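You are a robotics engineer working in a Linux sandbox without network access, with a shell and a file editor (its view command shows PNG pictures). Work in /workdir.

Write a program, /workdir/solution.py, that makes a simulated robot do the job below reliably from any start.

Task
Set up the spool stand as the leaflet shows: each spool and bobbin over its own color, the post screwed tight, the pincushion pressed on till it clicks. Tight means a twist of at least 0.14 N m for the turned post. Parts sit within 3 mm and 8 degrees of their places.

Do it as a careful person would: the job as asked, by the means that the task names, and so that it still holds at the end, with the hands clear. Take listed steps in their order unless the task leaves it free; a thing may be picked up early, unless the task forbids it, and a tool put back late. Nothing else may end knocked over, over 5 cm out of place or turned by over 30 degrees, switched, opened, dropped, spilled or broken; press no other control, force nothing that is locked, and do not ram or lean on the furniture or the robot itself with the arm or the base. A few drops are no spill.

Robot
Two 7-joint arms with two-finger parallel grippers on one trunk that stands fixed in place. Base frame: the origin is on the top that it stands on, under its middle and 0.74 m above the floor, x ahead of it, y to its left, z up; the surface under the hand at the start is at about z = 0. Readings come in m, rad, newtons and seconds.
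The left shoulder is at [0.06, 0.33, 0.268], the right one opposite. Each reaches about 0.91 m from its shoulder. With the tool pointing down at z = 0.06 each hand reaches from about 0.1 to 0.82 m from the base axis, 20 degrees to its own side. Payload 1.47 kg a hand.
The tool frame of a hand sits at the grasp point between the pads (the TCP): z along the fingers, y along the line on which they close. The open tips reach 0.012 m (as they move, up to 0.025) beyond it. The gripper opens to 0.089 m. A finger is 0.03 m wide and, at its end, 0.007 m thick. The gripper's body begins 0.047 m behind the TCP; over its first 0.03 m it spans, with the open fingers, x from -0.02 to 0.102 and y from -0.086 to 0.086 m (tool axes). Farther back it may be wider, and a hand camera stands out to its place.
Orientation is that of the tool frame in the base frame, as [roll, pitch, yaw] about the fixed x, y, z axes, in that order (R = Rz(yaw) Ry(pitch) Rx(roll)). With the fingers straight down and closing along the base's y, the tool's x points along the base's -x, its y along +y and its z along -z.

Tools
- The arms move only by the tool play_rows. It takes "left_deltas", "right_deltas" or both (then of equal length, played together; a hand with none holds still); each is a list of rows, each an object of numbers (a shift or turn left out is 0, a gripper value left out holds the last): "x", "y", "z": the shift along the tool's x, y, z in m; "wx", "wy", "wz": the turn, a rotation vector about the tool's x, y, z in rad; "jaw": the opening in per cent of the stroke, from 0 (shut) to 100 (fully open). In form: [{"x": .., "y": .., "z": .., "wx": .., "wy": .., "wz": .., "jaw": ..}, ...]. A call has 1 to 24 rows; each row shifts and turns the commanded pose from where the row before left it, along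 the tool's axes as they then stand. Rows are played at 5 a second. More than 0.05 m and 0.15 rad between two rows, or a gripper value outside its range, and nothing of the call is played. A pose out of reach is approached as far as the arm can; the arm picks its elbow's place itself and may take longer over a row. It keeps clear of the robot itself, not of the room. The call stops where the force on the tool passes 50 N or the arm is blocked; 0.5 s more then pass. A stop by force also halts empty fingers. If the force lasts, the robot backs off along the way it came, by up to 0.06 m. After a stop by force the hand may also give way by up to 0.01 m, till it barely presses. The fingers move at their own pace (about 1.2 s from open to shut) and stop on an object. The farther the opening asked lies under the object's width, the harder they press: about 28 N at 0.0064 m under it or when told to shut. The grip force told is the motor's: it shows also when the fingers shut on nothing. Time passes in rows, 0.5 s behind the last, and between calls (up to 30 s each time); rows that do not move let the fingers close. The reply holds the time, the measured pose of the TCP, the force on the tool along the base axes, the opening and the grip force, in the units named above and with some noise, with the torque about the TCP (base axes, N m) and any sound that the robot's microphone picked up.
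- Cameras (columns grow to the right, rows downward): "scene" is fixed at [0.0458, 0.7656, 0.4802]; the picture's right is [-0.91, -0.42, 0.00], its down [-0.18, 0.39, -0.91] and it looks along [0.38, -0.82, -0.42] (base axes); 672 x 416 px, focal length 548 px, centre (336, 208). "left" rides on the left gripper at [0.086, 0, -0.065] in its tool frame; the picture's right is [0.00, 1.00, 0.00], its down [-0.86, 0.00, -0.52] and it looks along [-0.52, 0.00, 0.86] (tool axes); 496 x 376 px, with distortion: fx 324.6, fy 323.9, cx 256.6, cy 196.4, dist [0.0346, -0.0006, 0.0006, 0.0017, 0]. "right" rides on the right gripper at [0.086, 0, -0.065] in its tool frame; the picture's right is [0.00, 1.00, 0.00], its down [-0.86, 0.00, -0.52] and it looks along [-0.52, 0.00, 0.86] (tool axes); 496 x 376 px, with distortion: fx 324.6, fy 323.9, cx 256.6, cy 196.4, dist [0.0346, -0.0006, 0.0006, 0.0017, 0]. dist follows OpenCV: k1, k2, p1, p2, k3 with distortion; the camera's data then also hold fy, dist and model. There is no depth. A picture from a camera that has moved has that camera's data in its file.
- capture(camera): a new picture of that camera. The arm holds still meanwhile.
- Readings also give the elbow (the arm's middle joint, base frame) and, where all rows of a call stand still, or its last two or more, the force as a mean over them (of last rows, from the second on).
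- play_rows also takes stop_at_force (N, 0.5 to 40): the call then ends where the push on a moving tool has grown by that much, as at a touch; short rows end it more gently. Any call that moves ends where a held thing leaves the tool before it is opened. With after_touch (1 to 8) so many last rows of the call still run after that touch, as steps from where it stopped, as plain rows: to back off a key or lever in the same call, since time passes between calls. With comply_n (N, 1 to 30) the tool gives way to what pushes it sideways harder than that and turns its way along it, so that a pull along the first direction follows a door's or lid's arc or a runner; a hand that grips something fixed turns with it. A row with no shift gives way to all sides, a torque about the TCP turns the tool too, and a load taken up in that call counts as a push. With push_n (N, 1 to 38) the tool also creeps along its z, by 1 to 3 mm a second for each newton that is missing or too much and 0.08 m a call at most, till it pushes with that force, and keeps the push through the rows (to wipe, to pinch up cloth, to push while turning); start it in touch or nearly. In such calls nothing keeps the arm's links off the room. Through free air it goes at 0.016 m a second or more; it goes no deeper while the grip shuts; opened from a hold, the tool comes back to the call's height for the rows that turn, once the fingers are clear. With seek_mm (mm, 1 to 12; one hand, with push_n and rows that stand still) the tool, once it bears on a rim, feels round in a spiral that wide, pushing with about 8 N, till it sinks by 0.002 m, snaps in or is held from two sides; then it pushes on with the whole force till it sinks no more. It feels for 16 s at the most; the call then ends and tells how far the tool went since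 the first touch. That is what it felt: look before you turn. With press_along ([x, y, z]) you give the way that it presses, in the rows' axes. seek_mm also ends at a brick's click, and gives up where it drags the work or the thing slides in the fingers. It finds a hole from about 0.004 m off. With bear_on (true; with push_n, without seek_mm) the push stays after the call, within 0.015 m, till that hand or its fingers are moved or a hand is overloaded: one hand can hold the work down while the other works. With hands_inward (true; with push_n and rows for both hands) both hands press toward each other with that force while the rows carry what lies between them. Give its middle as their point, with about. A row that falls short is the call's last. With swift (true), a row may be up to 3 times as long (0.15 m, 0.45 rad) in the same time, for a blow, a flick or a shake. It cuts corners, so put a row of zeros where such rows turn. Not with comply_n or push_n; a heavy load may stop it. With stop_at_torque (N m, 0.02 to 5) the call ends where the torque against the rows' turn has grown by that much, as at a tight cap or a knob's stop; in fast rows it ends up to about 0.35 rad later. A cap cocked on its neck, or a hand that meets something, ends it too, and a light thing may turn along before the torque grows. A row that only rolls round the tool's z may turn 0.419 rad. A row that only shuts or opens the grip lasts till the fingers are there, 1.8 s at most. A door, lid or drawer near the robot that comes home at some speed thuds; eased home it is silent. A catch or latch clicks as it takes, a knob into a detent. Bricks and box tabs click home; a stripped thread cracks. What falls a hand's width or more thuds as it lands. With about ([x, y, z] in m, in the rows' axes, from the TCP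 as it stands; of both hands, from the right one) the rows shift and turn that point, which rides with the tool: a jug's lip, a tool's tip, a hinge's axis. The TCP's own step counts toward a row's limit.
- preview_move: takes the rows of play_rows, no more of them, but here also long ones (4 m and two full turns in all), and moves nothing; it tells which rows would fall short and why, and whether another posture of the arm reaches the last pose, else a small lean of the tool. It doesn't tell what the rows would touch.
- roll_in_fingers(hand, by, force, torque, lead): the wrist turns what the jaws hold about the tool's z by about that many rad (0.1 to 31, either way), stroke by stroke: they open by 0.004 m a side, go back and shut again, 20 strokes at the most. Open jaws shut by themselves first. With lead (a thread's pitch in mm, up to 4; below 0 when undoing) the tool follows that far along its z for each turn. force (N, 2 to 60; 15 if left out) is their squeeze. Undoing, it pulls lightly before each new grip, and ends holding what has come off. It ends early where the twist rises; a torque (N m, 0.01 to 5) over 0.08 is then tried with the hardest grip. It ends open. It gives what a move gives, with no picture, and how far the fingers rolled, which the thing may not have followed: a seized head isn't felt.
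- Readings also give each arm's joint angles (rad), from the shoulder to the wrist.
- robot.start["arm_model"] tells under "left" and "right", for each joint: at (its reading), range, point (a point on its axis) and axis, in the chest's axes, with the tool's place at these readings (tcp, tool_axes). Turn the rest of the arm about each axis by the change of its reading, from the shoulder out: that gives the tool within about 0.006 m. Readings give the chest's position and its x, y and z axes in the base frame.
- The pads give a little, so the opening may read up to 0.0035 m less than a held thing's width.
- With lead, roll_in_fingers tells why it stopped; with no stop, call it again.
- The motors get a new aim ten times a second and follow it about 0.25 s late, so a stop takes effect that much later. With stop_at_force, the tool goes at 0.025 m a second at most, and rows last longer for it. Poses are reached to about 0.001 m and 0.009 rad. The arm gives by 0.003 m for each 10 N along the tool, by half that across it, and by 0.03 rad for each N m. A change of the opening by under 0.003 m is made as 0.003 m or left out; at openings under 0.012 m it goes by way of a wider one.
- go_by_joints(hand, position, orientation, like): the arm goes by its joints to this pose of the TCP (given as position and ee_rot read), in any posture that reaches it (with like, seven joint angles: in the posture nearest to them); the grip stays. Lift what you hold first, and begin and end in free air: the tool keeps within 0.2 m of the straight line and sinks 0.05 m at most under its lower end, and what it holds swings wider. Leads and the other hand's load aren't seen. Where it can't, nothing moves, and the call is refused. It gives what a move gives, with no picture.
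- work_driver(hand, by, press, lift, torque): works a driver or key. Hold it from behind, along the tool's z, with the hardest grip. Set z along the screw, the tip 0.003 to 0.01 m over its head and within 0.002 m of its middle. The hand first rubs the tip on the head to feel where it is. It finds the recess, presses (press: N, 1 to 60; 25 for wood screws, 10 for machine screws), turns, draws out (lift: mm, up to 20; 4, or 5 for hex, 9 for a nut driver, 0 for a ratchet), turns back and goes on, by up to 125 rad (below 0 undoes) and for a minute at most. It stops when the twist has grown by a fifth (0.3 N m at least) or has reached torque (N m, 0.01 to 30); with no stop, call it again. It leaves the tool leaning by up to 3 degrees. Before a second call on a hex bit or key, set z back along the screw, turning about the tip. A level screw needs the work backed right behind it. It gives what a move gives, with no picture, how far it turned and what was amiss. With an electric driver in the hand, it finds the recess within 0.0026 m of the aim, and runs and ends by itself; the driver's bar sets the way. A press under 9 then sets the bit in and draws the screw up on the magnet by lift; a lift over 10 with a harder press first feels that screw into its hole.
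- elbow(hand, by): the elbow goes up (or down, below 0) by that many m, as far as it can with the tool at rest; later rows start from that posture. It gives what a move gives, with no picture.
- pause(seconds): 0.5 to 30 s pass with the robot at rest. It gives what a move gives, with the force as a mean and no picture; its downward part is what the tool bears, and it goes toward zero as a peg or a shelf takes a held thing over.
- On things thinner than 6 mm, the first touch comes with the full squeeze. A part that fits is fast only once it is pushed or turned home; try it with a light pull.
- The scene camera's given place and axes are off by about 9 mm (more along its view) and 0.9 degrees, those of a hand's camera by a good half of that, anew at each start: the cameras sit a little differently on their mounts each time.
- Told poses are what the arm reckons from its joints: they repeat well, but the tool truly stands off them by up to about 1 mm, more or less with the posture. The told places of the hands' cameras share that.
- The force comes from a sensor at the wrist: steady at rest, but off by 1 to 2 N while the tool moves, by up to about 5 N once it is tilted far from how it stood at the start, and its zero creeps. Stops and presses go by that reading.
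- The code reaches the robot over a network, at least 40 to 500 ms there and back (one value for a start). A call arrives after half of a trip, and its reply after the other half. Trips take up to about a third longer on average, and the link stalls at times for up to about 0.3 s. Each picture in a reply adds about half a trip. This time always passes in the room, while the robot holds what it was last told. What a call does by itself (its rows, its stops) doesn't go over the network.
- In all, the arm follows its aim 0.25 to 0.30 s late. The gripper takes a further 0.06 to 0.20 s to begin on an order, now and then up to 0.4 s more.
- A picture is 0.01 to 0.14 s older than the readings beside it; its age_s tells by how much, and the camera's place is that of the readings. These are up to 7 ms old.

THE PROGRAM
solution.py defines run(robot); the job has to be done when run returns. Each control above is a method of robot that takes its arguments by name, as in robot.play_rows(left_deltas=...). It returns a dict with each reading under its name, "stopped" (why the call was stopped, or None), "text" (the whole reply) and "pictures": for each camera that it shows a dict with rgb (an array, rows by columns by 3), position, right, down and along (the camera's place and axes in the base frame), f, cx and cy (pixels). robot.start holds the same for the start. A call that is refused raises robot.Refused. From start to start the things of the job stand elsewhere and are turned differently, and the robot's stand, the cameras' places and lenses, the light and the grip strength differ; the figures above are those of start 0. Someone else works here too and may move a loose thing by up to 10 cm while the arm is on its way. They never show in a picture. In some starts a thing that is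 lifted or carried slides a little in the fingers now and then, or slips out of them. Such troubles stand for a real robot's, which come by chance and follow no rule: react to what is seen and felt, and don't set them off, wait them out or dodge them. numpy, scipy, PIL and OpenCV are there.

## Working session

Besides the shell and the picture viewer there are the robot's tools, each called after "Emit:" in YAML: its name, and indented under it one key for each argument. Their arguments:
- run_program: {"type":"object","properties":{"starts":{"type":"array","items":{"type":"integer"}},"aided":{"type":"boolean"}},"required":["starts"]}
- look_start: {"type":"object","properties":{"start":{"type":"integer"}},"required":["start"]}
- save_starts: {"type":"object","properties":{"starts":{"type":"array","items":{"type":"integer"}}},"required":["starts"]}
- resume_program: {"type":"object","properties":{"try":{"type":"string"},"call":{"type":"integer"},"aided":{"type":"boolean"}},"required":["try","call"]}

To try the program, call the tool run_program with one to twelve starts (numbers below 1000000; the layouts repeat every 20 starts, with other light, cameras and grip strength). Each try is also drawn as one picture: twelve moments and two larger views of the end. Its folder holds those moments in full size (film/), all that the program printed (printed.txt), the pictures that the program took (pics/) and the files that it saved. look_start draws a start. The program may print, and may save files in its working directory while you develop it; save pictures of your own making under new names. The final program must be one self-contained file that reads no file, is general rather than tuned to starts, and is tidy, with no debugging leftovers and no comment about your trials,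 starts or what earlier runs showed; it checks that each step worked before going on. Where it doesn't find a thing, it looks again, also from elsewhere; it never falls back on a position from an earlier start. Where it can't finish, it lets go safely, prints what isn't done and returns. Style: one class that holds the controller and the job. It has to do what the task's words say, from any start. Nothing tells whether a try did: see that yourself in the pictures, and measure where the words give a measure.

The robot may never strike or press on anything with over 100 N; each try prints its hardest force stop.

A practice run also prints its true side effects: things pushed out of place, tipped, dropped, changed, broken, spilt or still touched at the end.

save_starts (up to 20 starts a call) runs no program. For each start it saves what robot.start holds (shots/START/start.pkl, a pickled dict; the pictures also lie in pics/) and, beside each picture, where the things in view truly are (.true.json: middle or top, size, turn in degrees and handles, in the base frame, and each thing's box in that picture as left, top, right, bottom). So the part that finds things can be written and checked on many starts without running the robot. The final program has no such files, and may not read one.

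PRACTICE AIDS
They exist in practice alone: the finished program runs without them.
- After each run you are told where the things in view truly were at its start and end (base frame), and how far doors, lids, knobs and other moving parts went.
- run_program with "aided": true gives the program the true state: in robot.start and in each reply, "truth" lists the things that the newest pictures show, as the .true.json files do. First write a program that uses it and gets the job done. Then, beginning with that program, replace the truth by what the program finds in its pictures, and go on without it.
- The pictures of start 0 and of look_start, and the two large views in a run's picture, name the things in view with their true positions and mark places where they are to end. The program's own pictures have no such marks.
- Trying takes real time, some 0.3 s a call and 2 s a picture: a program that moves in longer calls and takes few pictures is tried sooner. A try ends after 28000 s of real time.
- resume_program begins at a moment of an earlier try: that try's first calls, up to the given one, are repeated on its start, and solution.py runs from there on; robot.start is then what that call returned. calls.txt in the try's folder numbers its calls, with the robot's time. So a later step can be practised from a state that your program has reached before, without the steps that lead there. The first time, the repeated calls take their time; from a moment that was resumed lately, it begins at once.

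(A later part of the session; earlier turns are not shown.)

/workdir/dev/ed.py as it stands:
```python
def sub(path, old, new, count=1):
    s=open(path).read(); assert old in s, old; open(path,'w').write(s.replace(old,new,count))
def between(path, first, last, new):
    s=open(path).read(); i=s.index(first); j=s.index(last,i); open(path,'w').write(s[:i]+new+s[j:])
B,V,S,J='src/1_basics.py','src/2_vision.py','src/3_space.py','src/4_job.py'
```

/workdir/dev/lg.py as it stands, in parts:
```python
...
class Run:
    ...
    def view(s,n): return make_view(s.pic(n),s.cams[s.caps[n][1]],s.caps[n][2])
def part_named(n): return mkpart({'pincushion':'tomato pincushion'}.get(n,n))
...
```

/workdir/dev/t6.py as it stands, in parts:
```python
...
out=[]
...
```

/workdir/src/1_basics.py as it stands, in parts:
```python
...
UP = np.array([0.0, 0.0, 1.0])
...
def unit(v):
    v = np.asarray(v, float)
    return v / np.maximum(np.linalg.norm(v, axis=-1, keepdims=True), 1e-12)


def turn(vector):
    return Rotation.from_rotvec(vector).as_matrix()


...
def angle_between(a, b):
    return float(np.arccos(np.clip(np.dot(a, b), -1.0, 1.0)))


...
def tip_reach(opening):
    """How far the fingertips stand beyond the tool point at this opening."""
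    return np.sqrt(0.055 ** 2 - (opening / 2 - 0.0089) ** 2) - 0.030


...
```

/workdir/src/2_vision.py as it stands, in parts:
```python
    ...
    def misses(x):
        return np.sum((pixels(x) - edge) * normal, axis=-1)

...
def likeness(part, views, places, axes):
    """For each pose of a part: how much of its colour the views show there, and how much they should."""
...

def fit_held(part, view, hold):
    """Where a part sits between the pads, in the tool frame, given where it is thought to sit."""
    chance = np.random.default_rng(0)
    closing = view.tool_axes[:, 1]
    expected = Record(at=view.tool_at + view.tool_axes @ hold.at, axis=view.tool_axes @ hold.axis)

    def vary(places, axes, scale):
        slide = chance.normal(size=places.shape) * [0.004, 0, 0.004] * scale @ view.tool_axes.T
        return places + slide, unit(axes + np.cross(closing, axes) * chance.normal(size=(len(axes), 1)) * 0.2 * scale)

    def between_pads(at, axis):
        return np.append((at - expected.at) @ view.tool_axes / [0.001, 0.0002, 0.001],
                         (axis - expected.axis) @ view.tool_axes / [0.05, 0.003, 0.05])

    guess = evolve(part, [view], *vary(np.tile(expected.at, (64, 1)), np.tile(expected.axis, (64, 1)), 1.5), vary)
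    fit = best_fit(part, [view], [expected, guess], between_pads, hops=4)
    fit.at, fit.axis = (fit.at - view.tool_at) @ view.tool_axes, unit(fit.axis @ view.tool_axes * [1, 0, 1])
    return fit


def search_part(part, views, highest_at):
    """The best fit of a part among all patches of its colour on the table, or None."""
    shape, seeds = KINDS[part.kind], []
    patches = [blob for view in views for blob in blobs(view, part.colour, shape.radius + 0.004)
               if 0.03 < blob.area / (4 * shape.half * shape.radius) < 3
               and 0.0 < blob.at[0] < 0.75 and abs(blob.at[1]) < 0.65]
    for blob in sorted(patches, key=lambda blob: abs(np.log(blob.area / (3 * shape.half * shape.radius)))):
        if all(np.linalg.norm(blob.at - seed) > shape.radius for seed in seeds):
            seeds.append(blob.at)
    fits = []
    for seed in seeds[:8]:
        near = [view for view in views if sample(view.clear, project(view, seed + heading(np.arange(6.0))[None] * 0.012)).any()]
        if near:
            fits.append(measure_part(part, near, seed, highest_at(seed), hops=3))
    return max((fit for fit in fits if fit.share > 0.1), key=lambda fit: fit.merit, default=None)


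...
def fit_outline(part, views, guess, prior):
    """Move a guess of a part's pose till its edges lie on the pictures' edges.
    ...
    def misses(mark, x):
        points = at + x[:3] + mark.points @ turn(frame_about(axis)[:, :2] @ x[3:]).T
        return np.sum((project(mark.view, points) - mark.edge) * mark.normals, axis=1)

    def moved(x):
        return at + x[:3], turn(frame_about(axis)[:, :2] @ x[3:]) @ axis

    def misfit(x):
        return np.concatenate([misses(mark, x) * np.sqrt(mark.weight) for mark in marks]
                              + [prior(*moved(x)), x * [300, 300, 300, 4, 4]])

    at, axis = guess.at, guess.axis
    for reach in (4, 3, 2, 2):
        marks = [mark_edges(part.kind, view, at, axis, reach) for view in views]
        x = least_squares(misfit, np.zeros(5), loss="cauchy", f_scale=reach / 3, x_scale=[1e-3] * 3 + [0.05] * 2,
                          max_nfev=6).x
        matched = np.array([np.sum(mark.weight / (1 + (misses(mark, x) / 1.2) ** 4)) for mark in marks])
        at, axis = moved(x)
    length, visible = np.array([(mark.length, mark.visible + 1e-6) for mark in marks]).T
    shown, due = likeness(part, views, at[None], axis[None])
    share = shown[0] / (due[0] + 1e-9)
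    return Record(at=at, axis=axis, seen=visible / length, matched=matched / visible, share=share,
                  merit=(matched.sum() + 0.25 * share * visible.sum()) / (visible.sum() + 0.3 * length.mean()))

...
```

```bash
cd /workdir && sed -n 215,290p runs/011_start24/log.txt | cut -c1-250
```

```text
 > grip left post
  #132 t352 go_b r   p[ 330.6 -499.   360.1] w88.8 F[0.3 0.1 0.1] q[-0.38 -0.54 -0.13  2.15 -0.07  1.52 -0.48]   
  #133 t354 play l 1  p[330.2 459.6 359.8] w38.8 F[ 0.3 -0.1  0.1] q[-0.35 -0.6  -0.07  2.2  -0.04  1.54  1.17]   
  #134 t356 go_b l   p[485.8 239.3 266.8] w38.8 F[-0.2  0.   0.3] q[ 0.35 -0.17 -0.01  2.14 -0.3   1.15  0.21]   
  #135 t359 go_b l   p[ 354.8 -105.6  126.1] w38.8 F[-0.1 -0.1  0.3] q[ 1.07  0.25  0.03  2.09 -0.58  0.77 -0.73]   
  #136 t361 play l 2  p[ 353.5 -106.7  100.4] w38.8 F[-0.1  0.1  0.2] q[ 1.07  0.3   0.02  2.1  -0.62  0.72 -0.68]   
  #137 capture left
  fit_outline [ 341.  -128.    19.1] [-0.67 -0.74  0.08] merit 0.82 share 0.72 seen [1.   1.   0.61] matched [0.69 0.78 0.74]
  #138 t363 play l 1  p[ 354.3 -106.8   90.9] w38.8 F[ 0.  -0.2  0.4] q[ 1.06  0.32  0.02  2.1  -0.63  0.69 -0.68]   
  #139 t369 play l 24 {'stop_at_force': 4.0} p[ 353.6 -107.3   44.2] w38.8 F[ 0.  -0.2  0.2] q[ 1.08  0.42 -0.    2.1  -0.7   0.6  -0.59]   
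  #140 t370 play l 4 {'stop_at_force': 4.0} p[ 353.7 -107.4   35.9] w38.8 F[-0.2 -0.1  0.4] q[ 1.08  0.44 -0.01  2.1  -0.71  0.59 -0.57]   
  #141 t372 play l 1  p[ 353.7 -107.4   35.8] w28.0 F[-0.1 -0.1  0.3] q[ 1.08  0.44 -0.01  2.1  -0.72  0.58 -0.57]   
  held [27.9  0.   9.2] [ 0.924  0.    -0.383] post at [ 341.4 -128.3   19.3] tilt 85 az -132 | ERR [0.4 0.7 0.3] true tilt 85 (#137)
 #142 t374 play l 4  p[ 353.5 -106.6  100.9] w28.0 F[-0.2 -0.2 -0.2] q[ 1.05  0.3   0.04  2.1  -0.62  0.71 -0.69]   
 > set_down left post
  #143 t375 play l 2  p[ 353.  -106.9  125.8] w28.0 F[-0.3  0.   0.2] q[ 1.04  0.25  0.06  2.09 -0.58  0.77 -0.73]   
  #144 t380 go_b l   p[ 313.3 -144.6  134.9] w27.6 F[-0.5  0.3 -0.1] q[ 1.51  0.41 -0.06  2.1  -1.4   1.17  2.46]   
  #145 t382 play l 3  p[ 313.3 -144.6   84.1] w27.6 F[-0.6  0.2  0.2] q[ 1.51  0.54 -0.06  2.07 -1.44  1.16  2.56]   
  #146 capture left
  > check_hold
   fit_held [27.7  0.3 10.1] [ 0.92  0.   -0.38] merit 0.33 share 0.38 seen [0.87] matched [0.35]
   held [27.9  0.   9.2] [ 0.924  0.    -0.383] post at [ 332.5 -144.7  106.3] tilt 0 az -88 | ERR [-0.5 -0.7 -0.7] true tilt 0 (#146)
  #147 t384 play l 1  p[ 313.  -144.2   85.2] w27.6 F[-0.7  0.3  0.1] q[ 1.51  0.53 -0.06  2.07 -1.44  1.16  2.56]   
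  #148 t387 play l 24 {'stop_at_force': 2.5} p[ 313.7 -144.5   69.3] w22.4 F[-0.5  0.   1. ] q[ 1.5   0.58 -0.06  2.06 -1.45  1.15  2.58] stopped in row 11 (left hand): the force on the tool changed by as much as was asked; the commanded pose now lie
  #149 t388 play l 19 {'stop_at_force': 2.5} p[ 313.4 -144.1   69.2] w22.4 F[-0.6  0.3  1.2] q[ 1.51  0.58 -0.06  2.06 -1.45  1.15  2.59] stopped in row 3 (left hand): the force on the tool changed by as much as was asked; the commanded pose now lies
  !! set_down RuntimeError("the spot to set it down on isn't free")
 > recover
  #150 t390 play l 2  p[ 313.6 -144.4   99.2] w22.4 F[-0.4  0.1 -0.1] q[ 1.5   0.5  -0.05  2.08 -1.44  1.16  2.53]   
  > set_down left post
   #151 t391 go_b l   p[ 312.8 -144.3  110. ] w22.4 F[-0.5  0.1 -0.3] q[ 1.5   0.47 -0.04  2.09 -1.43  1.17  2.51]   
   #152 t392 play l 2  p[ 312.9 -144.7   85.7] w22.4 F[-0.7  0.1  0.1] q[ 1.5   0.53 -0.04  2.07 -1.44  1.16  2.56]   
   #153 capture left
   > check_hold
    fit_held [-3.1  0.6 22.8] [ 0.92  0.   -0.38] merit 0.59 share 0.46 seen [0.72] matched [0.72]
    held [-3.1  0.6 22.8] [ 0.925  0.    -0.381] post at [ 332.8 -145.3   74.2] tilt 0 az 87 | ERR [-0.2 -1.3  0.2] true tilt 1 (#153)
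   #154 t395 play l 2  p[ 312.2 -143.1  119. ] w22.4 F[-0.4  0.2 -0.2] q[ 1.5   0.45 -0.04  2.1  -1.42  1.18  2.5 ]   
   #155 t400 play l 24 {'stop_at_force': 2.5} p[ 311.7 -143.6   72.9] w22.4 F[-0.7  0.2  0. ] q[ 1.49  0.56 -0.04  2.07 -1.45  1.16  2.59]   
   #156 t402 play l 3 {'stop_at_force': 2.5} p[ 311.6 -143.4   69. ] w22.4 F[-0.2  0.1  0.7] q[ 1.49  0.57 -0.04  2.06 -1.46  1.16  2.6 ] stopped in row 3 (left hand): the force on the tool changed by as much as was asked; the commanded pose now lies
   > release left
    #157 t404 play l 1  p[ 311.6 -143.4   69. ] w46.1 F[-0.3  0.1  0.3] q[ 1.49  0.57 -0.04  2.06 -1.46  1.16  2.6 ]   
    #158 t405 play l 3  p[ 311.6 -143.7   84.5] w46.3 F[-0.3  0.2  0.2] q[ 1.49  0.53 -0.03  2.08 -1.45  1.17  2.57]   
    #159 t407 play l 3  p[ 311.2 -143.8  133.7] w46.1 F[-0.2  0.1  0.1] q[ 1.48  0.41 -0.02  2.11 -1.41  1.19  2.47]   
 > measure right post
  #160 t408 play l 2  p[ 311.3 -143.6  159.2] w46.3 F[-0.3  0.3  0.1] q[ 1.48  0.35 -0.02  2.11 -1.39  1.2   2.41]   
  #161 t410 play l 1  p[ 311.4 -143.5  159. ] w88.8 F[-0.3  0.2  0.2] q[ 1.48  0.35 -0.02  2.11 -1.4   1.2   2.42]   
  #162 t412 go_b l   p[474.7 261.  274.2] w88.8 F[0.2 0.1 0.1] q[ 0.58 -0.12 -0.05  2.15 -0.73  1.37  1.54]   
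  #163 t414 go_b l   p[329.9 459.8 360.2] w88.8 F[ 0.1 -0.2  0.2] q[-0.3  -0.6  -0.1   2.2  -0.06  1.54  0.66]   
  #164 t417 go_b r   p[ 347.9 -133.6  153.2] w88.8 F[ 0.1 -0.4 -0.2] q[ 0.56 -0.25  0.03  2.51  0.01  0.95  0.06]   
  #165 capture right
  ** turned post moved [0.333, -0.144, 0.074] (#153) -> [0.332, -0.143, 0.058] tilt 0
  #166 t420 go_b r   p[ 322.3 -126.9  153.3] w88.8 F[ 0.3 -0.3  0.1] q[ 0.71 -0.36 -0.    2.63 -0.1   0.89 -1.33]   
  #167 capture right
  measure_part [ 331.9 -141.8   55.8] [ 0. -0.  1.] merit 0.76 share 0.77 seen [1. 1.] matched [0.68 0.68]
  post at [ 331.9 -141.8   55.8] tilt 0 az -36 | ERR [-0.1  1.2 -2.2] true tilt 0 (#167)
 > plan post
  right cost 0.1+0.0 lean  0-> 0 open 39 hold [ 0.   0.  54.8] [ 0.  0. -1.] drop 0 seat
 > grip right post
  #168 t424 play r 1  p[ 322.4 -126.9  153.3] w38.8 F[ 0.4 -0.2  0.1] q[ 0.71 -0.36 -0.    2.63 -0.1   0.89 -1.33]   
  #169 t427 go_b r   p[ 332.2 -142.   175.5] w38.8 F[ 0.3 -0.1  0.1] q[ 0.57 -0.41  0.03  2.6   0.02  0.95 -0.09]   
  #170 capture right
  fit_outline [ 331.9 -141.8   55.9] [ 0. -0.  1.] merit 0.81 share 0.75 seen [1. 1. 1.] matched [0.7  0.69 0.74]
  #171 t429 play r 1  p[ 332.4 -141.8  165.2] w38.8 F[0.3 0.1 0.2] q[ 0.57 -0.39  0.03  2.62  0.02  0.92 -0.09]   
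  #172 t435 play r 24 {'stop_at_force': 4.0} p[ 332.  -141.6  118.6] w38.8 F[ 0.2 -0.1  0.3] q[ 0.57 -0.3   0.04  2.69  0.02  0.75 -0.09]   
  #173 t437 play r 4 {'stop_at_force': 4.0} p[ 332.  -141.6  109.9] w38.8 F[ 0.4 -0.2  0.5] q[ 0.57 -0.27  0.04  2.7   0.02  0.72 -0.09]   
  #174 t439 play r 1  p[ 331.9 -141.6  110. ] w25.6 F[ 0.4 -0.2  0.5] q[ 0.57 -0.27  0.04  2.7   0.02  0.72 -0.09]   
  held [-0.1  0.  54.1] [ 0.  0. -1.] post at [ 331.8 -141.6   55.9] tilt 0 az -51 | ERR [-0.2  1.4 -2.1] true tilt 0 (#170)
 #175 t440 play r 4  p[ 331.5 -142.2  174.7] w25.6 F[ 0.  -0.1 -0.2] q[ 0.56 -0.41  0.04  2.6   0.02  0.95 -0.09]   
 > mount right post
  #176 t442 go_b r   p[353.2   0.2 234.5] w25.6 F[ 0.1 -0.5 -0.3] q[ 0.82 -0.09  0.02  2.13  0.    1.11  0.32]   
  #177 t444 play r 5  p[353.6  -0.3 154.1] w25.6 F[ 0.2 -0.3 -0.1] q[0.81 0.   0.04 2.26 0.   0.88 0.32]   
  #178 capture right
  > check_hold
   fit_held [ 4.1  0.5 51.1] [-0.02 -0.   -1.  ] merit 0.53 share 0.38 seen [0.86] matched [0.62]
   held [ 4.1  0.5 51.1] [-0.021 -0.    -1.   ] post at [357.4   1.4 103. ] tilt 1 az -146 | ERR [4.4 2.4 1. ] true tilt 0 (#178)
  > check_base
   fit_base [353.3  -0.1  -0.1] seen 0.82 matched 0.94
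```

```bash
cd /workdir && cp -r src src_011 && cat > /tmp/e.py <<'EOF'
exec(open('dev/ed.py').read())
between(V,'def fit_held(','def search_part(','''def fit_held(part, view, hold):
    """Where a part sits between the pads, in the tool frame: as it was thought to, or slid down and swung round.

    One view tells little about depth, so each guess keeps its distance from the camera.
    """
    def refine(at, axis, sway):
        def prior(new_at, new_axis):
            shift = new_at - at
            return np.concatenate([[shift @ unit(at - view.at) / 0.00003], shift / 0.0004, (new_axis - axis) / sway])
        return fit_outline(part, [view], Record(at=at, axis=axis), prior)

    closing, pivot = view.tool_axes[:, 1], view.tool_at + view.tool_axes[:, 2] * (tip_reach(view.opening) - 0.008)
    at, axis = view.tool_at + view.tool_axes @ hold.at, view.tool_axes @ hold.axis
    slides = np.arange(0, 0.04, 0.003)[:, None] * unit(closing * closing[2] - UP)
    stayed, *moved = [refine(at + slide, axis, 0.001) for slide in slides]
    swings = turn(np.radians(np.arange(-96, 97, 6))[:, None] * closing)
    places, axes = (pivot + swings @ (at - pivot) + slides[:, None]).reshape(-1, 3), np.tile(swings @ axis, (len(slides), 1))
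    moved += [refine(places[k], axes[k], 0.01) for k in np.argsort(-likeness(part, [view], places, axes)[0])[:6]]
    for fit in moved:
        fit.merit -= 0.08 + 0.1 * (angle_between(fit.axis, axis) > 0.03)
    fit = max(stayed, *moved, key=lambda fit: fit.merit)
    fit.at, fit.axis = (fit.at - view.tool_at) @ view.tool_axes, unit(fit.axis @ view.tool_axes * [1, 0, 1])
    return fit


''')
sub(V,'''    def misfit(x):
        return np.concatenate([misses(mark, x) * np.sqrt(mark.weight) for mark in marks]
                              + [prior(*moved(x)), x * [300, 300, 300, 4, 4]])
''','''    def misfit(x):
        return np.concatenate([misses(mark, x) * np.sqrt(mark.weight) for mark in marks]
                              + [prior(*moved(x)), x * [300, 300, 300, 4, 4]])

    def forgiving_edges(z):
        """Cauchy's loss with its two derivatives for the edges, plain squares for the rest."""
        on_edge = np.arange(len(z)) < sum(len(mark.weight) for mark in marks)
        return np.where(on_edge, [np.log1p(z), 1 / (1 + z), -1 / (1 + z) ** 2], [z, np.ones_like(z), np.zeros_like(z)])
''')
sub(V,'''loss="cauchy", f_scale=reach / 3, x_scale=[1e-3] * 3 + [0.05] * 2,
                          max_nfev=6).x''','''loss=forgiving_edges, f_scale=reach / 3,
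                          x_scale=[1e-3] * 3 + [0.05] * 2, max_nfev=6).x''')
EOF
python /tmp/e.py && cat > dev/h3.py <<'EOF'
exec(open('dev/lg.py').read())
for r in sorted(glob.glob(sys.argv[1])):
    R=Run(r)
    for h in R.holds:
        v=R.view(h.n); w=lambda x:(v.tool_at+v.tool_axes@x.at,v.tool_axes@x.axis)
        p=part_named(h.name); out=[]; t=time.time()
        down=-v.tool_axes[2]*[1,0,1]
        for s in (0,0.004,0.011):
            pr=Record(at=h.prior.at-s*unit(down),axis=h.prior.axis); f=fit_held(p,v,pr)
            out.append('%s %3.0f m%.2f s%.2f'%(np.round((f.at-h.prior.at)*1e3,1),np.degrees(angle_between(f.axis,pr.axis)),f.merit,f.share))
        print(r[-2:],h.n,h.name.ljust(14),' | '.join(o.ljust(36) for o in out),'%.1fs'%((time.time()-t)/3))
EOF
timeout 570 python dev/h3.py 'runs/011*' 2>&1 | tail -70; cat dev/t6.py
```

```text
t0 53 post           [ 0.1 -0.   0.1]   0 m0.28 s0.07     | [ 3.3 -0.  -1.8]   0 m0.23 s0.05     | [-0.6 -0.   0.6]   0 m0.25 s0.15     0.7s
t0 77 post           [ 0.1 -0.1  0.1]   0 m0.45 s0.31     | [ 0.4 -0.2 -3.7]   0 m0.32 s0.18     | [-0.3 -0.2  0.8]   0 m0.33 s0.31     0.6s
t0 115 red spool      [ 0.1 -0.   0.1]   0 m0.38 s0.36     | [-1.7 -0.1 -3.1]   0 m0.37 s0.34     | [-0.7 -0.1 -1.4]   0 m0.38 s0.62     0.7s
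t0 185 red spool      [-0.3 -0.2 -0.4]   0 m0.33 s0.28     | [-2.3 -0.1 -3. ]   0 m0.49 s0.36     | [ 1.  -0.1  1.2]   0 m0.33 s0.28     0.7s
t0 222 red spool      [-0.2  0.  -0.2]   0 m0.31 s0.45     | [ 0.1 -0.  -4.4]   0 m0.49 s0.71     | [ 0.6 -0.  -5. ]   0 m0.40 s0.69     0.6s
t0 246 yellow spool   [-0.1 -0.2 -0.2]   0 m0.29 s0.74     | [-0.5 -0.2 -1.4]   0 m0.38 s0.79     | [-0.1 -0.2 -1.8]   0 m0.42 s0.92     0.7s
t0 288 yellow spool   [-0.2 -0.  -0.1]   0 m0.47 s0.69     | [ 0.4 -0.  -0.8]   0 m0.36 s0.70     | [-0.7 -0.   0.5]   0 m0.39 s0.64     0.8s
t0 589 red bobbin     [-0.4  0.1 -0.4]   0 m0.31 s0.81     | [-0.8 -0.  -1.6]   0 m0.58 s0.95     | [-0.4 -0.  -2.1]   0 m0.59 s0.91     0.6s
t0 617 yellow bobbin  [-0.1 -0.  -0.1]   0 m0.58 s-0.08    | [ 0.4 -0.  -0.8]   0 m0.49 s-0.10    | [-0.7 -0.   0.5]   0 m0.50 s-0.07    0.6s
t0 642 pincushion     [-0.4 -0.1 -0.4]   0 m0.35 s0.69     | [ 0.6  0.  -3.2]   0 m0.50 s0.59     | [-0.1  0.  -2.1]   0 m0.42 s0.62     0.6s
21 56 post           [-0.1 -0.  -0.1]   0 m0.13 s-0.39    | [-0.9 -0.  -1.7]   0 m0.24 s-0.45    | [-1.1 -0.  -1.9]   0 m0.29 s-0.48    0.8s
21 79 post           [-0.2  0.4 -0.2]   0 m-0.06 s-0.90   | [ 0.3  0.4 -3.8]   0 m-0.04 s-0.92   | [  0.2   0.5 -10.8]   0 m-0.01 s-0.93 0.7s
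21 221 red spool      [-4.7  0.1  3.7]   0 m0.32 s0.96     | [-4.1  0.1  2.9]   0 m0.34 s0.96     | [-3.4  0.1  2.2]   0 m0.32 s0.95     0.6s
21 243 red spool      [-0.3 -0.1 -0.3]   0 m0.45 s0.88     | [-0.4 -0.2 -1.4]   0 m0.45 s0.87     | [ 0.1 -0.1 -1.9]   0 m0.49 s0.90     0.7s
21 267 yellow spool   [-0.2  0.  -0.2]   0 m0.23 s0.16     | [-0.3  0.1 -1.3]   0 m0.31 s0.15     | [ 0.2 -0.  -1.8]   0 m0.31 s0.15     0.7s
21 289 blue spool     [-0.6 -0.  -0.5]   0 m0.43 s0.89     | [-0.5 -0.1 -1.5]   0 m0.47 s0.89     | [ 0.  -0.1 -2. ]   0 m0.49 s0.93     0.7s
21 313 red bobbin     [ 0.2 -0.   0.2]   0 m0.80 s0.98     | [-0.8 -0.   1.2]   0 m0.72 s0.98     | [-0.3 -0.   0.7]   0 m0.72 s0.99     0.6s
21 335 yellow bobbin  [-0.9 -0.1 -0.9]   0 m0.40 s-0.29    | [ 0.8 -0.1 -3.1]   0 m0.57 s-0.30    | [-0.1 -0.1 -2.1]   0 m0.47 s-0.30    0.5s
21 361 blue bobbin    [-0.7  0.  -2.1]  12 m0.13 s0.10     | [-0.  -0.  -3.4]   0 m0.32 s-0.11    | [-0.6 -0.  -2.4]   0 m0.27 s-0.11    0.6s
21 407 blue bobbin    [-0.7 -0.1 -0.7]   0 m0.62 s0.91     | [-0.3 -0.1 -1.3]   0 m0.64 s0.93     | [ 0.2 -0.1 -1.8]   0 m0.68 s0.93     0.6s
24 146 post           [-0.5 -0.1 -0.4]   0 m0.32 s0.39     | [-2.2 -0.2  0.5]   0 m0.25 s0.46     | [-1.3 -0.2  0.1]   0 m0.22 s0.42     0.7s
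24 153 post           [-31.   -0.1  12.1]   0 m0.50 s0.49  | [-32.3  -0.   13.4]   0 m0.43 s0.49  | [-25.8   0.1  10.7]   0 m0.12 s0.18  0.8s
24 178 post           [-0.   0.1 -0. ]   0 m0.48 s0.42     | [ 0.6  0.2 -3.6]   0 m0.43 s0.37     | [ 0.2  0.1 -1.9]   0 m0.40 s0.44     0.7s
24 214 red spool      [-0.7  0.1 -0.7]   0 m0.53 s0.73     | [-0.1  0.2 -1.2]   0 m0.52 s0.80     | [ 0.5  0.2 -1.8]   0 m0.49 s0.87     0.8s
24 237 yellow spool   [ 0. -0.  0.]   0 m0.33 s0.68        | [-0.1  0.  -3.5]   0 m0.35 s0.88     | [-0.4  0.  -2.1]   0 m0.46 s0.92     0.6s
24 265 blue spool     [-0.2  0.1 -0.2]   0 m0.37 s0.54     | [-1.1  0.1 -1.4]   0 m0.43 s0.77     | [-0.9  0.1 -1.6]   0 m0.43 s0.72     0.6s
24 291 red bobbin     [-0.7  0.1 -0.7]   0 m0.71 s0.95     | [-0.3  0.1 -1.3]   0 m0.68 s0.92     | [ 0.2  0.1 -1.8]   0 m0.67 s0.95     0.6s
24 328 yellow bobbin  [-0.  -0.1  8.9]   0 m0.30 s0.38     | [ 0.5  0.  -3.5]   0 m0.70 s1.00     | [-0.5  0.  -2.4]   0 m0.61 s1.00     0.5s
24 361 yellow bobbin  [-0.4  0.2 -0.4]   0 m0.74 s0.75     | [ 0.1  0.2 -0.9]   0 m0.66 s0.75     | [-0.9  0.2  0.2]   0 m0.65 s0.75     0.7s
24 391 blue bobbin    [-0.6  0.1 -0.6]   0 m0.56 s0.63     | [-0.2  0.1 -1.2]   0 m0.57 s0.67     | [ 0.3  0.1 -1.7]   0 m0.57 s0.61     0.6s
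exec(open('dev/data.py').read())
ERR=pickle.load(open('v/err.pkl','rb')); ims={}; avg={}; E={}
for r in RUNS:
    V,c=load(r,ERR[r]); T=meta(r)['T']
    b=calibrate([v for v in V if v.hand=='left' and v.tag=='cal'],c['left'])[0]; off={'left':(b.at-T['spool stand base']['centre'])*[1,1,0],'right':0}
    for n in PARTS:
        vs=[v for v in V if v.tag==n]
        if len(vs)<2: continue
        p=mkpart(n); tr=vs[-1].truth[n]; t=time.time()
        f=measure_part(p,vs,np.array(tr['centre'])+[0.003,-0.003,0])
        tilt=lambda a: np.degrees(np.arccos(abs(a[2]) if KINDS[p.kind].reversible else a[2]))
        e=(f.at-tr['centre'])*1e3; te=tilt(f.axis)-tr['tilt']; E.setdefault(p.kind,[]).append([*e,te,f.share,f.matched.min(),e@f.axis])
        if np.abs(e).max()>1.9 or abs(te)>3.5 or f.matched.min()<0.45: print(r[-2:],n[:12].ljust(12),'tilt',tr['tilt'],'| f',np.round(e,1),'%.1f %.2f'%(tilt(f.axis),f.share),np.round(f.matched,2),'%.1f'%(time.time()-t))
        ims.setdefault(p.kind,[]).extend(overlay(v,p.kind,f.at,f.axis,1.5*max(KINDS[p.kind].half,KINDS[p.kind].radius)*(0.8 if p.kind=='post' else 1.1)) for v in vs)
        for v in vs:
            way=unit(v.at-f.at)
            if abs(way@f.axis)<{'post':0.3,'cushion':0.5}.get(p.kind,0.35):
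                side=unit(np.cross(way,f.axis)); H=KINDS[p.kind].half+0.006; R=KINDS[p.kind].radius+0.005
                Z,X=np.meshgrid(np.arange(-H,H,0.0001),np.arange(-R,R,0.0001)); im=sample(v.contrast,project(v,f.at+Z[...,None]*f.axis+X[...,None]*side))
                im=cv2.GaussianBlur(im,(0,0),2); g=np.sqrt((cv2.Sobel(im,-1,1,0)**2+cv2.Sobel(im,-1,0,1)**2).sum(-1)); g/=np.quantile(g,0.98); avg.setdefault(p.kind,[]).append(np.minimum(g,1.2))
for k in ims: mont(ims[k][:42],7,'v/k_%s.png'%k,1); print(k,'mean',np.round(np.mean(E[k],0),2),'sd',np.round(np.std(E[k],0),2),'min',np.round(np.min(E[k],0)[4:],2))
out=[]
for k in avg:
    g=np.mean(avg[k],0); g=(g+g[::-1])/2; im=cv2.cvtColor((np.clip(g/g.max(),0,1)*255).astype(np.uint8),cv2.COLOR_GRAY2BGR); H=KINDS[k].half+0.006; R=KINDS[k].radius+0.005
    P=np.c_[(KINDS[k].z+H)*1e4,(R-KINDS[k].r)*1e4].round().astype(np.int32); cv2.polylines(im,[P],False,(0,255,0),1)
    for z in np.arange(-50,51,5):
        for r_ in range(0,31,5): cv2.circle(im,(int(round(z*10+H*1e4)),int(round(R*1e4+r_*10))),2 if z%10==0 else 1,(0,0,255),-1)
    out.append(im); print(k,len(avg[k]))
mont(out,2,'v/a.png',0.9)
```

```bash
cd /workdir && for r in runs/011_start*; do grep -A1 "^  #[0-9]* t[0-9]* play . 1  p" $r/log.txt | grep "held" | cut -c1-200; done; grep -h "^ *base " runs/011_start*/log.txt | cut -c1-150 | head -40
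```

```text
  held [27.9  0.   5.9] [ 0.924  0.    -0.383] post at [ 373.8 -225.2   20.5] tilt 94 az 25 | ERR [-0.2 -0.2  0.5] true tilt 94 (#44)
  held [ 0.  -0.  53.8] [ 0.  0. -1.] post at [ 366.8 -166.4   55.8] tilt 0 az 73 | ERR [-0.2 -0.4 -2.2] true tilt 0 (#69)
  held [-2.8  0.  23. ] [-0.5   -0.    -0.866] red spool at [214.  129.9  14.6] tilt 90 az -3 | ERR [-1.  -1.1 -0.4] true tilt 90 (#106)
  held [ 6.3  0.  26.9] [0. 1. 0.] red spool at [486.8  23.2  14.4] tilt 90 az -116 | ERR [-1.2 -0.8 -0.6] true tilt 90 (#153)
  held [-2.  -0.  19.9] [-0.609 -0.    -0.793] red spool at [374.9 126.7  22.8] tilt 90 az 60 | ERR [-1.1 -1.3 -0.2] true tilt 90 (#177)
  held [-0.3  0.  23. ] [ 0.131  0.    -0.991] red spool at [365.1  41.9  39.9] tilt 2 az 66 | ERR [ 0.1 -1.1 -0.1] true tilt 176 (#213)
  held [-1.  -0.  23.2] [-0.131 -0.    -0.991] yellow spool at [334.3 242.9  28.5] tilt 0 az -75 | ERR [-0.7 -1.1 -0.5] true tilt 0 (#238)
  held [ 1.5  0.  22.6] [ 0.131  0.    -0.991] yellow spool at [319.3 -44.   40.4] tilt 0 az 169 | ERR [ 0.3 -1.   0.4] true tilt 0 (#279)
  held [-3.  -0.  21.2] [-0.5   -0.    -0.866] blue spool at [439.5 214.4  15. ] tilt 90 az -175 | ERR [-0.5 -1.6 -0. ] true tilt 90 (#313)
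  held [-2.7  0.  23. ] [-0.5   -0.    -0.866] blue spool at [439.9 214.2  13.6] tilt 90 az -175 | ERR [-1.1 -0.8 -1.4] true tilt 90 (#343)
  held [-2.9  0.  22.9] [-0.5   -0.    -0.866] blue spool at [440.7 214.1  13.1] tilt 90 az -176 | ERR [-1.3 -0.9 -1.9] true tilt 90 (#373)
  held [-3.4  0.  21.4] [-0.5   -0.    -0.866] blue spool at [442.3 213.3  14.7] tilt 90 az -176 | ERR [-0.7 -0.7 -0.3] true tilt 90 (#403)
  held [-3.1  0.  22.4] [-0.5   -0.    -0.866] blue spool at [442.6 212.8  14.3] tilt 90 az -176 | ERR [-0.4 -1.2 -0.7] true tilt 90 (#433)
  held [-2.9  0.  22.9] [-0.5   -0.    -0.866] blue spool at [443.8 212.1  14.5] tilt 90 az -177 | ERR [-0.2 -0.9 -0.5] true tilt 90 (#463)
  held [-3.   0.  22.8] [-0.5   -0.    -0.866] blue spool at [443.8 211.4  14.3] tilt 90 az -177 | ERR [-1.2 -0.6 -0.7] true tilt 90 (#493)
  held [-3.4 -0.  23. ] [-0.5   -0.    -0.866] blue spool at [445.3 210.8  14.5] tilt 90 az -177 | ERR [-0.7 -1.2 -0.5] true tilt 90 (#523)
  held [-3.2 -0.  22.9] [-0.5   -0.    -0.866] blue spool at [446.2 209.8  14.8] tilt 90 az -178 | ERR [-0.8 -1.2 -0.2] true tilt 90 (#552)
  held [13.  -0.  19.9] [-0.131 -0.    -0.991] red bobbin at [415.8 278.8   9.5] tilt 35 az 3 | ERR [-0.2 -2.2 -1.5] true tilt 36 (#580)
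  held [-2.   0.  23.1] [ 0.131  0.    -0.991] yellow bobbin at [255.1 287.8  13.3] tilt 0 az 94 | ERR [ 0.1 -0.2 -0.7] true tilt 0 (#609)
  held [-0.3  0.  15.5] [ 0.  0. -1.] pincushion at [ 287.6 -229.8   32.4] tilt 0 az -159 | ERR [-0.4 -0.8  0.4] true tilt 0 (#635)
  held [-1.   0.  17.5] [ 0.  0. -1.] pincushion at [355.1 -19.1 130.6] tilt 11 az 82 | ERR [ 0.1 -2.1 -0.4] true tilt 0 (#659)
  held [-19.6  -0.   -9.2] [-0.5   -0.    -0.866] post at [ 341.7 -246.2   21.3] tilt 89 az -82 | ERR [-1.3  1.8  0.3] true tilt 90 (#48)
  held [ 0.3  0.  54. ] [ 0.  0. -1.] post at [ 331.4 -254.2   56.2] tilt 0 az 79 | ERR [-0.6 -0.2 -1.8] true tilt 0 (#71)
  #80 t181 play r 1  p[ 289.3 -109.   154.4] w0.0 F[ 0.2 -0.2  0.5] q[ 0.73 -0.42  0.03  2.67  0.02  0.89  0.23] stopped in row 1 (right hand): the held thing left the tool; the commanded pose is now 
  held [29.2 -0.   7.2] [ 0.924  0.    -0.383] post at [329.2 -44.2  24.3] tilt 109 az 59 | ERR [-0.8  0.8 -0.7] true tilt 109 (#98)
  held [28.9  0.   8.2] [ 0.924  0.    -0.383] post at [328.9 -44.5  24.1] tilt 109 az 58 | ERR [-1.1  0.5  0.1] true tilt 109 (#123)
  held [29.4 -0.   7.5] [ 0.924  0.    -0.383] post at [328.3 -45.3  24.2] tilt 109 az 57 | ERR [-0.7  0.7  0.2] true tilt 109 (#156)
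  held [-26.9   0.   -0.2] [-0.707 -0.    -0.707] post at [327.9 -46.   24.4] tilt 110 az 56 | ERR [-1.1  1.  -0.6] true tilt 109 (#181)
  held [-3.   0.  21.9] [ 0.793  0.    -0.609] red spool at [169.4  31.6  14.1] tilt 90 az 1 | ERR [-0.6  1.6 -0.9] true tilt 90 (#210)
  held [ 0.4  0.  21.2] [ 0.  0. -1.] red spool at [200.6 -33.   21.3] tilt 1 az -84 | ERR [-0.4  2.   0.3] true tilt 180 (#235)
  held [ 0.4 -0.  20.6] [ 0.  0. -1.] yellow spool at [300.6 135.4  28.8] tilt 0 az 45 | ERR [-1.4  0.4 -0.2] true tilt 0 (#260)
  held [ 0.1 -0.  20.8] [ 0.  0. -1.] blue spool at [254.8  11.6  28.8] tilt 0 az 34 | ERR [-1.2  0.6 -0.2] true tilt 0 (#282)
  held [-0.   0.  21.5] [ 0.  0. -1.] red bobbin at [212.  130.1  14.4] tilt 0 az 166 | ERR [-1.   0.1  0.4] true tilt 0 (#306)
  held [-0.1 -0.  21.2] [ 0.  0. -1.] yellow bobbin at [226.8  68.6  13.2] tilt 0 az 107 | ERR [-1.2  0.6 -0.8] true tilt 0 (#328)
  held [-8.6  0.  20.2] [-0.707 -0.    -0.707] blue bobbin at [354.9 234.1  10. ] tilt 90 az 66 | ERR [-1.1  0.1  0. ] true tilt 90 (#352)
  held [-2.9 -0.  21.1] [ 0.  0. -1.] blue bobbin at [359.2 243.4   5.7] tilt 0 az -81 | ERR [-0.8  0.4 -0.3] true tilt 0 (#377)
  held [-0.1 -0.  21.2] [ 0.  0. -1.] blue bobbin at [392.3  23.7   4.9] tilt 0 az -28 | ERR [-0.7  0.7 -1.1] true tilt 0 (#399)
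  held [-24.   -0.   -4.5] [-0.5   -0.    -0.866] post at [ 342.  -124.7   19. ] tilt 85 az -132 | ERR [0.  0.3 0. ] true tilt 85 (#48)
  held [-21.9  -0.   -6. ] [-0.5   -0.    -0.866] post at [ 341.1 -127.5   19.6] tilt 85 az -132 | ERR [1.1 0.5 0.6] true tilt 85 (#92)
  held [27.9  0.   9.2] [ 0.924  0.    -0.383] post at [ 341.4 -128.3   19.3] tilt 85 az -132 | ERR [0.4 0.7 0.3] true tilt 85 (#137)
  held [-0.1  0.  54.1] [ 0.  0. -1.] post at [ 331.8 -141.6   55.9] tilt 0 az -51 | ERR [-0.2  1.4 -2.1] true tilt 0 (#170)
  held [-1.5  0.  23.5] [ 0.131  0.    -0.991] red spool at [341.6 111.1  28.8] tilt 1 az -89 | ERR [ 0.6  1.1 -0.2] true tilt 0 (#206)
  held [-1.4 -0.  23.2] [-0.131 -0.    -0.991] yellow spool at [317.3 218.3  28.5] tilt 0 az 122 | ERR [ 0.3  0.3 -0.5] true tilt 0 (#229)
  held [-2.3  0.  22.7] [-0.5   -0.    -0.866] blue spool at [294.  355.5  14.3] tilt 90 az -94 | ERR [ 0.   0.5 -0.7] true tilt 90 (#256)
  held [-0.1 -0.  21. ] [ 0.  0. -1.] red bobbin at [380.  179.8  13.3] tilt 0 az 23 | ERR [-0.   0.8 -0.7] true tilt 0 (#283)
  held [ 0.4 -0.  20.8] [ 0.  0. -1.] yellow bobbin at [393.2 280.   13.1] tilt 0 az -31 | ERR [ 0.2  1.  -0.9] true tilt 0 (#319)
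  held [-0.  -0.  21.4] [ 0.  0. -1.] yellow bobbin at [324.7 -38.4  66.3] tilt 0 az 70 | ERR [-0.3  0.6 -0.7] true tilt 0 (#353)
  held [ 0.2 -0.  20.8] [ 0.  0. -1.] blue bobbin at [396.1 134.9  13. ] tilt 0 az -18 | ERR [ 0.1  0.9 -1. ] true tilt 0 (#383)
  base None [361.3 -16.7   0. ] 101.10 [ 0.3 -0.7] [  1.8   1.3 -11.2   2.  -10.6   7.1]
  base None [359.9 -17.2   0. ] 101.08 [-1.1 -1.2] [ 4.1  1.5 -0.8  6.4 -4.1 -2.5]
   base True [361.3 -16.5  -0. ] 101.06 [ 0.3 -0.5]
   base True [360.9 -16.1   0. ] 100.83 [-0.1 -0.1]
   base True [361.2 -15.9   0.2] 100.72 [0.2 0.1]
   base True [360.3 -17.1   0.1] 100.83 [-0.7 -1.1]
   base True [359.7 -17.8   0.3] 100.80 [-1.3 -1.8]
   base True [356.9 -17.3   0.2] 96.52 [-0.1 -0.3]
   base True [354.9 -18.5  -0.2] 95.51 [-0.1 -1.5]
   base True [355.6 -17.5   0.2] 95.61 [ 0.6 -0.5]
   base True [354.4 -18.2  -0.8] 95.61 [-0.6 -1.2]
  base True [355.3 -16.8   0.6] 95.60 [0.3 0.2]
  base True [355.4 -18.1  -0.2] 95.65 [ 0.4 -1.1]
  base True [355.5 -17.4  -0.2] 95.80 [ 0.5 -0.4]
  base None [ 289.4 -111.     0. ] 120.05 [-0.6 -1. ] [ 8.8 -2.6 -7.   0.8 -8.8 -9.3]
  base None [ 289.  -109.2    0. ] 120.05 [-1.   0.8] [-5.  -1.3  4.1 12.2 -0.3  1.1]
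   base True [ 289.4 -110.8    0.2] 120.11 [-0.6 -0.8]
   base True [ 289.2 -109.1   -0. ] 120.04 [-0.8  0.9]
   base True [ 289.5 -109.4   -0.4] 119.96 [-0.5  0.6]
   base True [ 289.1 -109.4   -0.1] 120.05 [-0.9  0.6]
   base True [ 289.5 -110.3    0.3] 119.98 [-0.5 -0.3]
   base True [ 289.3 -109.2   -0.4] 119.87 [-0.7  0.8]
   base True [ 289.2 -109.5   -0.2] 120.06 [-0.8  0.5]
  base True [ 289.8 -111.4    0.2] 120.00 [-0.2 -1.4]
  base True [ 289.6 -110.6    0. ] 120.10 [-0.4 -0.6]
  base True [ 289.3 -111.2   -0.2] 119.80 [-0.7 -1.2]
  base None [353.4  -0.2   0. ] 118.75 [0.4 0.8] [  1.1  -2.2 -11.7  -2.9   1.5  -7.1]
  base None [353.6  -0.4   0. ] 118.64 [0.6 0.6] [-6.5 -3.8  3.2 -0.8 -0.2 -1.6]
   base True [353.3  -0.1  -0.1] 118.77 [0.3 0.9]
   base True [353.4  -0.3  -0.1] 118.51 [0.4 0.7]
   base True [353.3  -0.9   0.1] 118.48 [0.3 0.1]
   base True [354.   -1.   -0.5] 118.54 [1. 0.]
   base True [354.   -1.   -0.5] 118.54 [ 3. -1.]
   base True [352.1   0.8  -0.2] 119.84 [1.1 0.8]
   base True [348.9   0.6   0.1] 118.10 [-0.1  0.6]
   base True [349.   -0.2  -0.1] 117.85 [1.  0.8]
  base True [349.3  -0.5  -0. ] 117.75 [1.3 0.5]
  base True [349.    0.8  -0.1] 118.20 [1.  1.8]
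  base True [347.4   0.7  -0.4] 118.03 [-0.6  1.7]
```

```bash
cd /workdir && cat > /tmp/e.py <<'EOF'
exec(open('dev/ed.py').read())
between(V,'def fit_held(','def search_part(','''def fit_held(part, view, hold):
    """Where a part sits between the pads, in the tool frame: as it was thought to, or slid down and swung round.

    One view tells little about depth, so each guess is only let move the way that the part can slide.
    """
    def refine(start, start_axis, sway):
        def prior(new_at, new_axis):
            return np.append((new_at - start) @ ways.T / [0.0005, 0.00003, 0.0003], (new_axis - start_axis) / sway)

        fit = fit_outline(part, [view], Record(at=start, axis=start_axis), prior)
        fit.merit -= 0.12 * (np.linalg.norm(fit.at - at) > 0.004) + 0.12 * (sway > 0.001)
        return fit

    closing, pivot = view.tool_axes[:, 1], view.tool_at + view.tool_axes[:, 2] * (tip_reach(view.opening) - 0.008)
    at, axis = view.tool_at + view.tool_axes @ hold.at, view.tool_axes @ hold.axis
    down = unit(closing * closing[2] - UP)
    ways, slides = np.array([down, np.cross(down, closing), closing]), np.arange(-0.003, 0.04, 0.002)[:, None] * down
    swings = turn(np.radians(np.arange(-96, 97, 6))[:, None] * closing)
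    places = (pivot + swings @ (at - pivot) + slides[:, None]).reshape(-1, 3)
    axes = np.tile(swings @ axis, (len(slides), 1))
    fits = [refine(at + slide, axis, 0.001) for slide in slides]
    fits += [refine(places[k], axes[k], 0.01) for k in np.argsort(-likeness(part, [view], places, axes)[0])[:6]]
    fit = max(fits, key=lambda fit: fit.merit)
    fit.at, fit.axis = (fit.at - view.tool_at) @ view.tool_axes, unit(fit.axis @ view.tool_axes * [1, 0, 1])
    return fit


''')
EOF
python /tmp/e.py && sed -i 's/np.round((f.at-h.prior.at)\*1e3,1)/np.round((v.tool_at+v.tool_axes@f.at-h.true)*1e3,1)/' dev/h3.py && timeout 570 python dev/h3.py 'runs/011*' 2>&1 | tail -70
```

```text
t0 53 post           [ 1.1 -0.3  0.9]   0 m0.28 s0.05     | [ 1.1 -0.3  0.9]   0 m0.28 s0.05     | [ 1.1 -0.3  0.1]   0 m0.15 s0.10     1.0s
t0 77 post           [ 0.7 -0.3 -1.4]   0 m0.41 s0.31     | [ 0.9 -0.4 -0.1]   0 m0.38 s0.25     | [ 0.8 -0.3 -1.2]   0 m0.31 s0.31     1.0s
t0 115 red spool      [-0.2 -0.8 -0.2]   0 m0.45 s0.63     | [-0.2 -0.8 -0.2]   0 m0.45 s0.63     | [-0.2 -0.8 -0.1]   0 m0.34 s0.62     0.9s
t0 185 red spool      [-0.2 -1.6  1.1]   0 m0.50 s0.35     | [-0.2 -1.6  1.1]   0 m0.50 s0.35     | [-0.2 -1.6  1.1]   0 m0.41 s0.33     1.0s
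t0 222 red spool      [ 0.3 -1.7  1.7]   0 m0.43 s0.67     | [ 0.2 -1.8  3.7]   0 m0.48 s0.68     | [ 0.2 -1.8  3.6]   0 m0.35 s0.71     0.9s
t0 246 yellow spool   [-0.7 -1.7 -0. ]   0 m0.46 s0.77     | [-0.7 -1.7 -0. ]   0 m0.46 s0.77     | [-0.7 -1.7  0.1]   0 m0.33 s0.78     0.9s
t0 288 yellow spool   [ 1.3 -0.5  1.2]   0 m0.46 s0.72     | [ 1.3 -0.5  1.2]   0 m0.46 s0.72     | [ 1.3 -0.5  1. ]   0 m0.33 s0.64     1.0s
t0 589 red bobbin     [-0.6 -1.6 -0.8]   0 m0.65 s0.94     | [-0.6 -1.6 -0.8]   0 m0.65 s0.94     | [-0.6 -1.6 -0.7]   0 m0.55 s0.90     0.8s
t0 617 yellow bobbin  [ 0.6 -0.6  0.4]   0 m0.59 s-0.10    | [ 0.6 -0.6  0.4]   0 m0.59 s-0.10    | [ 0.6 -0.6  0.2]   0 m0.45 s-0.08    0.7s
t0 642 pincushion     [ 0.4 -1.6  0.9]   0 m0.49 s0.60     | [ 0.4 -1.6  0.9]   0 m0.49 s0.60     | [ 0.4 -1.6  1.1]   0 m0.35 s0.58     0.9s
21 56 post           [-0.6 -0.3  0.3]   0 m0.37 s-0.43    | [-0.6 -0.3  0.3]   0 m0.37 s-0.43    | [-0.6 -0.3  0.2]   0 m0.25 s-0.46    1.1s
21 79 post           [-41.5 -68.6  66.5]   0 m-0.05 s-0.91 | [-41.5 -68.6  66.5]   0 m-0.05 s-0.91 | [-41.5 -68.7  73.6]   0 m-0.01 s-0.93 1.0s
21 221 red spool      [-1.9 -0.2 -7.2]   0 m0.28 s0.94     | [-1.9 -0.2 -7.2]   0 m0.28 s0.94     | [-1.9 -0.2 -7.9]   0 m0.28 s0.97     0.8s
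21 243 red spool      [-0.9  0.8 -0.2]   0 m0.56 s0.89     | [-0.9  0.8 -0.2]   0 m0.56 s0.89     | [-1.   0.8 -0.2]   0 m0.43 s0.91     1.0s
21 267 yellow spool   [-0.5  0.9 -0.2]   0 m0.39 s0.14     | [-0.5  0.9 -0.2]   0 m0.39 s0.14     | [-0.5  0.9 -0.2]   0 m0.27 s0.14     0.9s
21 289 blue spool     [-0.6  0.8 -0.1]   0 m0.58 s0.93     | [-0.6  0.8 -0.1]   0 m0.58 s0.93     | [-0.6  0.8 -0.1]   0 m0.45 s0.93     0.9s
21 313 red bobbin     [-0.1  0.5  0.3]   0 m0.79 s0.98     | [-0.1  0.5  0.3]   0 m0.67 s0.98     | [-0.1  0.5  0.2]   0 m0.67 s0.98     0.8s
21 335 yellow bobbin  [-0.4  0.5 -0.3]   0 m0.54 s-0.31    | [-0.4  0.5 -0.3]   0 m0.54 s-0.31    | [-0.4  0.5 -0.3]   0 m0.42 s-0.30    0.9s
21 361 blue bobbin    [-0.5  1.7  1.7]   0 m0.35 s-0.11    | [-0.5  1.7  1.7]   0 m0.35 s-0.11    | [-0.5  1.6  2. ]   0 m0.23 s-0.10    0.8s
21 407 blue bobbin    [-1.   1.2 -0.8]   0 m0.73 s0.90     | [-1.   1.2 -0.8]   0 m0.73 s0.90     | [-1.   1.2 -0.7]   0 m0.61 s0.91     0.8s
24 146 post           [ 0.2  0.5 -4. ]   0 m0.31 s0.45     | [ 0.2  0.6 -0.5]   0 m0.19 s0.37     | [ 0.2  0.6 -3. ]   0 m0.18 s0.44     1.0s
24 153 post           [-0.3  0.  -1. ]   0 m0.31 s0.40     | [-0.3  0.  -1. ]   0 m0.31 s0.40     | [-0.3  0.1  5.7]   0 m0.06 s0.14     1.0s
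24 178 post           [ 0.1  1.  -1.9]   0 m0.48 s0.43     | [ 0.1  0.9 -1.4]   0 m0.46 s0.41     | [ 0.1  1.  -0.2]   0 m0.36 s0.47     1.0s
24 214 red spool      [ 0.5  1.3 -0. ]   0 m0.60 s0.86     | [ 0.5  1.3 -0. ]   0 m0.60 s0.86     | [0.5 1.3 0.1]   0 m0.45 s0.79        0.9s
24 237 yellow spool   [0.3 0.3 0.5]   0 m0.54 s0.92        | [0.3 0.3 0.5]   0 m0.54 s0.92        | [0.3 0.3 0.4]   0 m0.40 s0.92        1.0s
24 265 blue spool     [ 0.   0.9 -0.6]   0 m0.52 s0.71     | [ 0.   0.9 -0.6]   0 m0.52 s0.71     | [ 0.   0.9 -0.6]   0 m0.39 s0.75     1.0s
24 291 red bobbin     [ 0.2  0.6 -0.2]   0 m0.75 s0.95     | [ 0.2  0.6 -0.2]   0 m0.75 s0.95     | [ 0.2  0.6 -0.3]   0 m0.64 s0.95     0.8s
24 328 yellow bobbin  [-0.2 -0.5  0.7]   0 m0.71 s1.00     | [-0.2 -0.5  0.7]   0 m0.71 s1.00     | [-0.2 -0.5  0.7]   0 m0.57 s1.00     0.8s
24 361 yellow bobbin  [0.  1.2 0.5]   0 m0.73 s0.75        | [0.  1.2 0.5]   0 m0.73 s0.75        | [0.  1.2 0.4]   0 m0.63 s0.74        0.8s
24 391 blue bobbin    [ 0.3  0.7 -0.9]   0 m0.62 s0.62     | [ 0.3  0.7 -0.9]   0 m0.62 s0.62     | [ 0.3  0.7 -0.8]   0 m0.51 s0.60     0.8s
```

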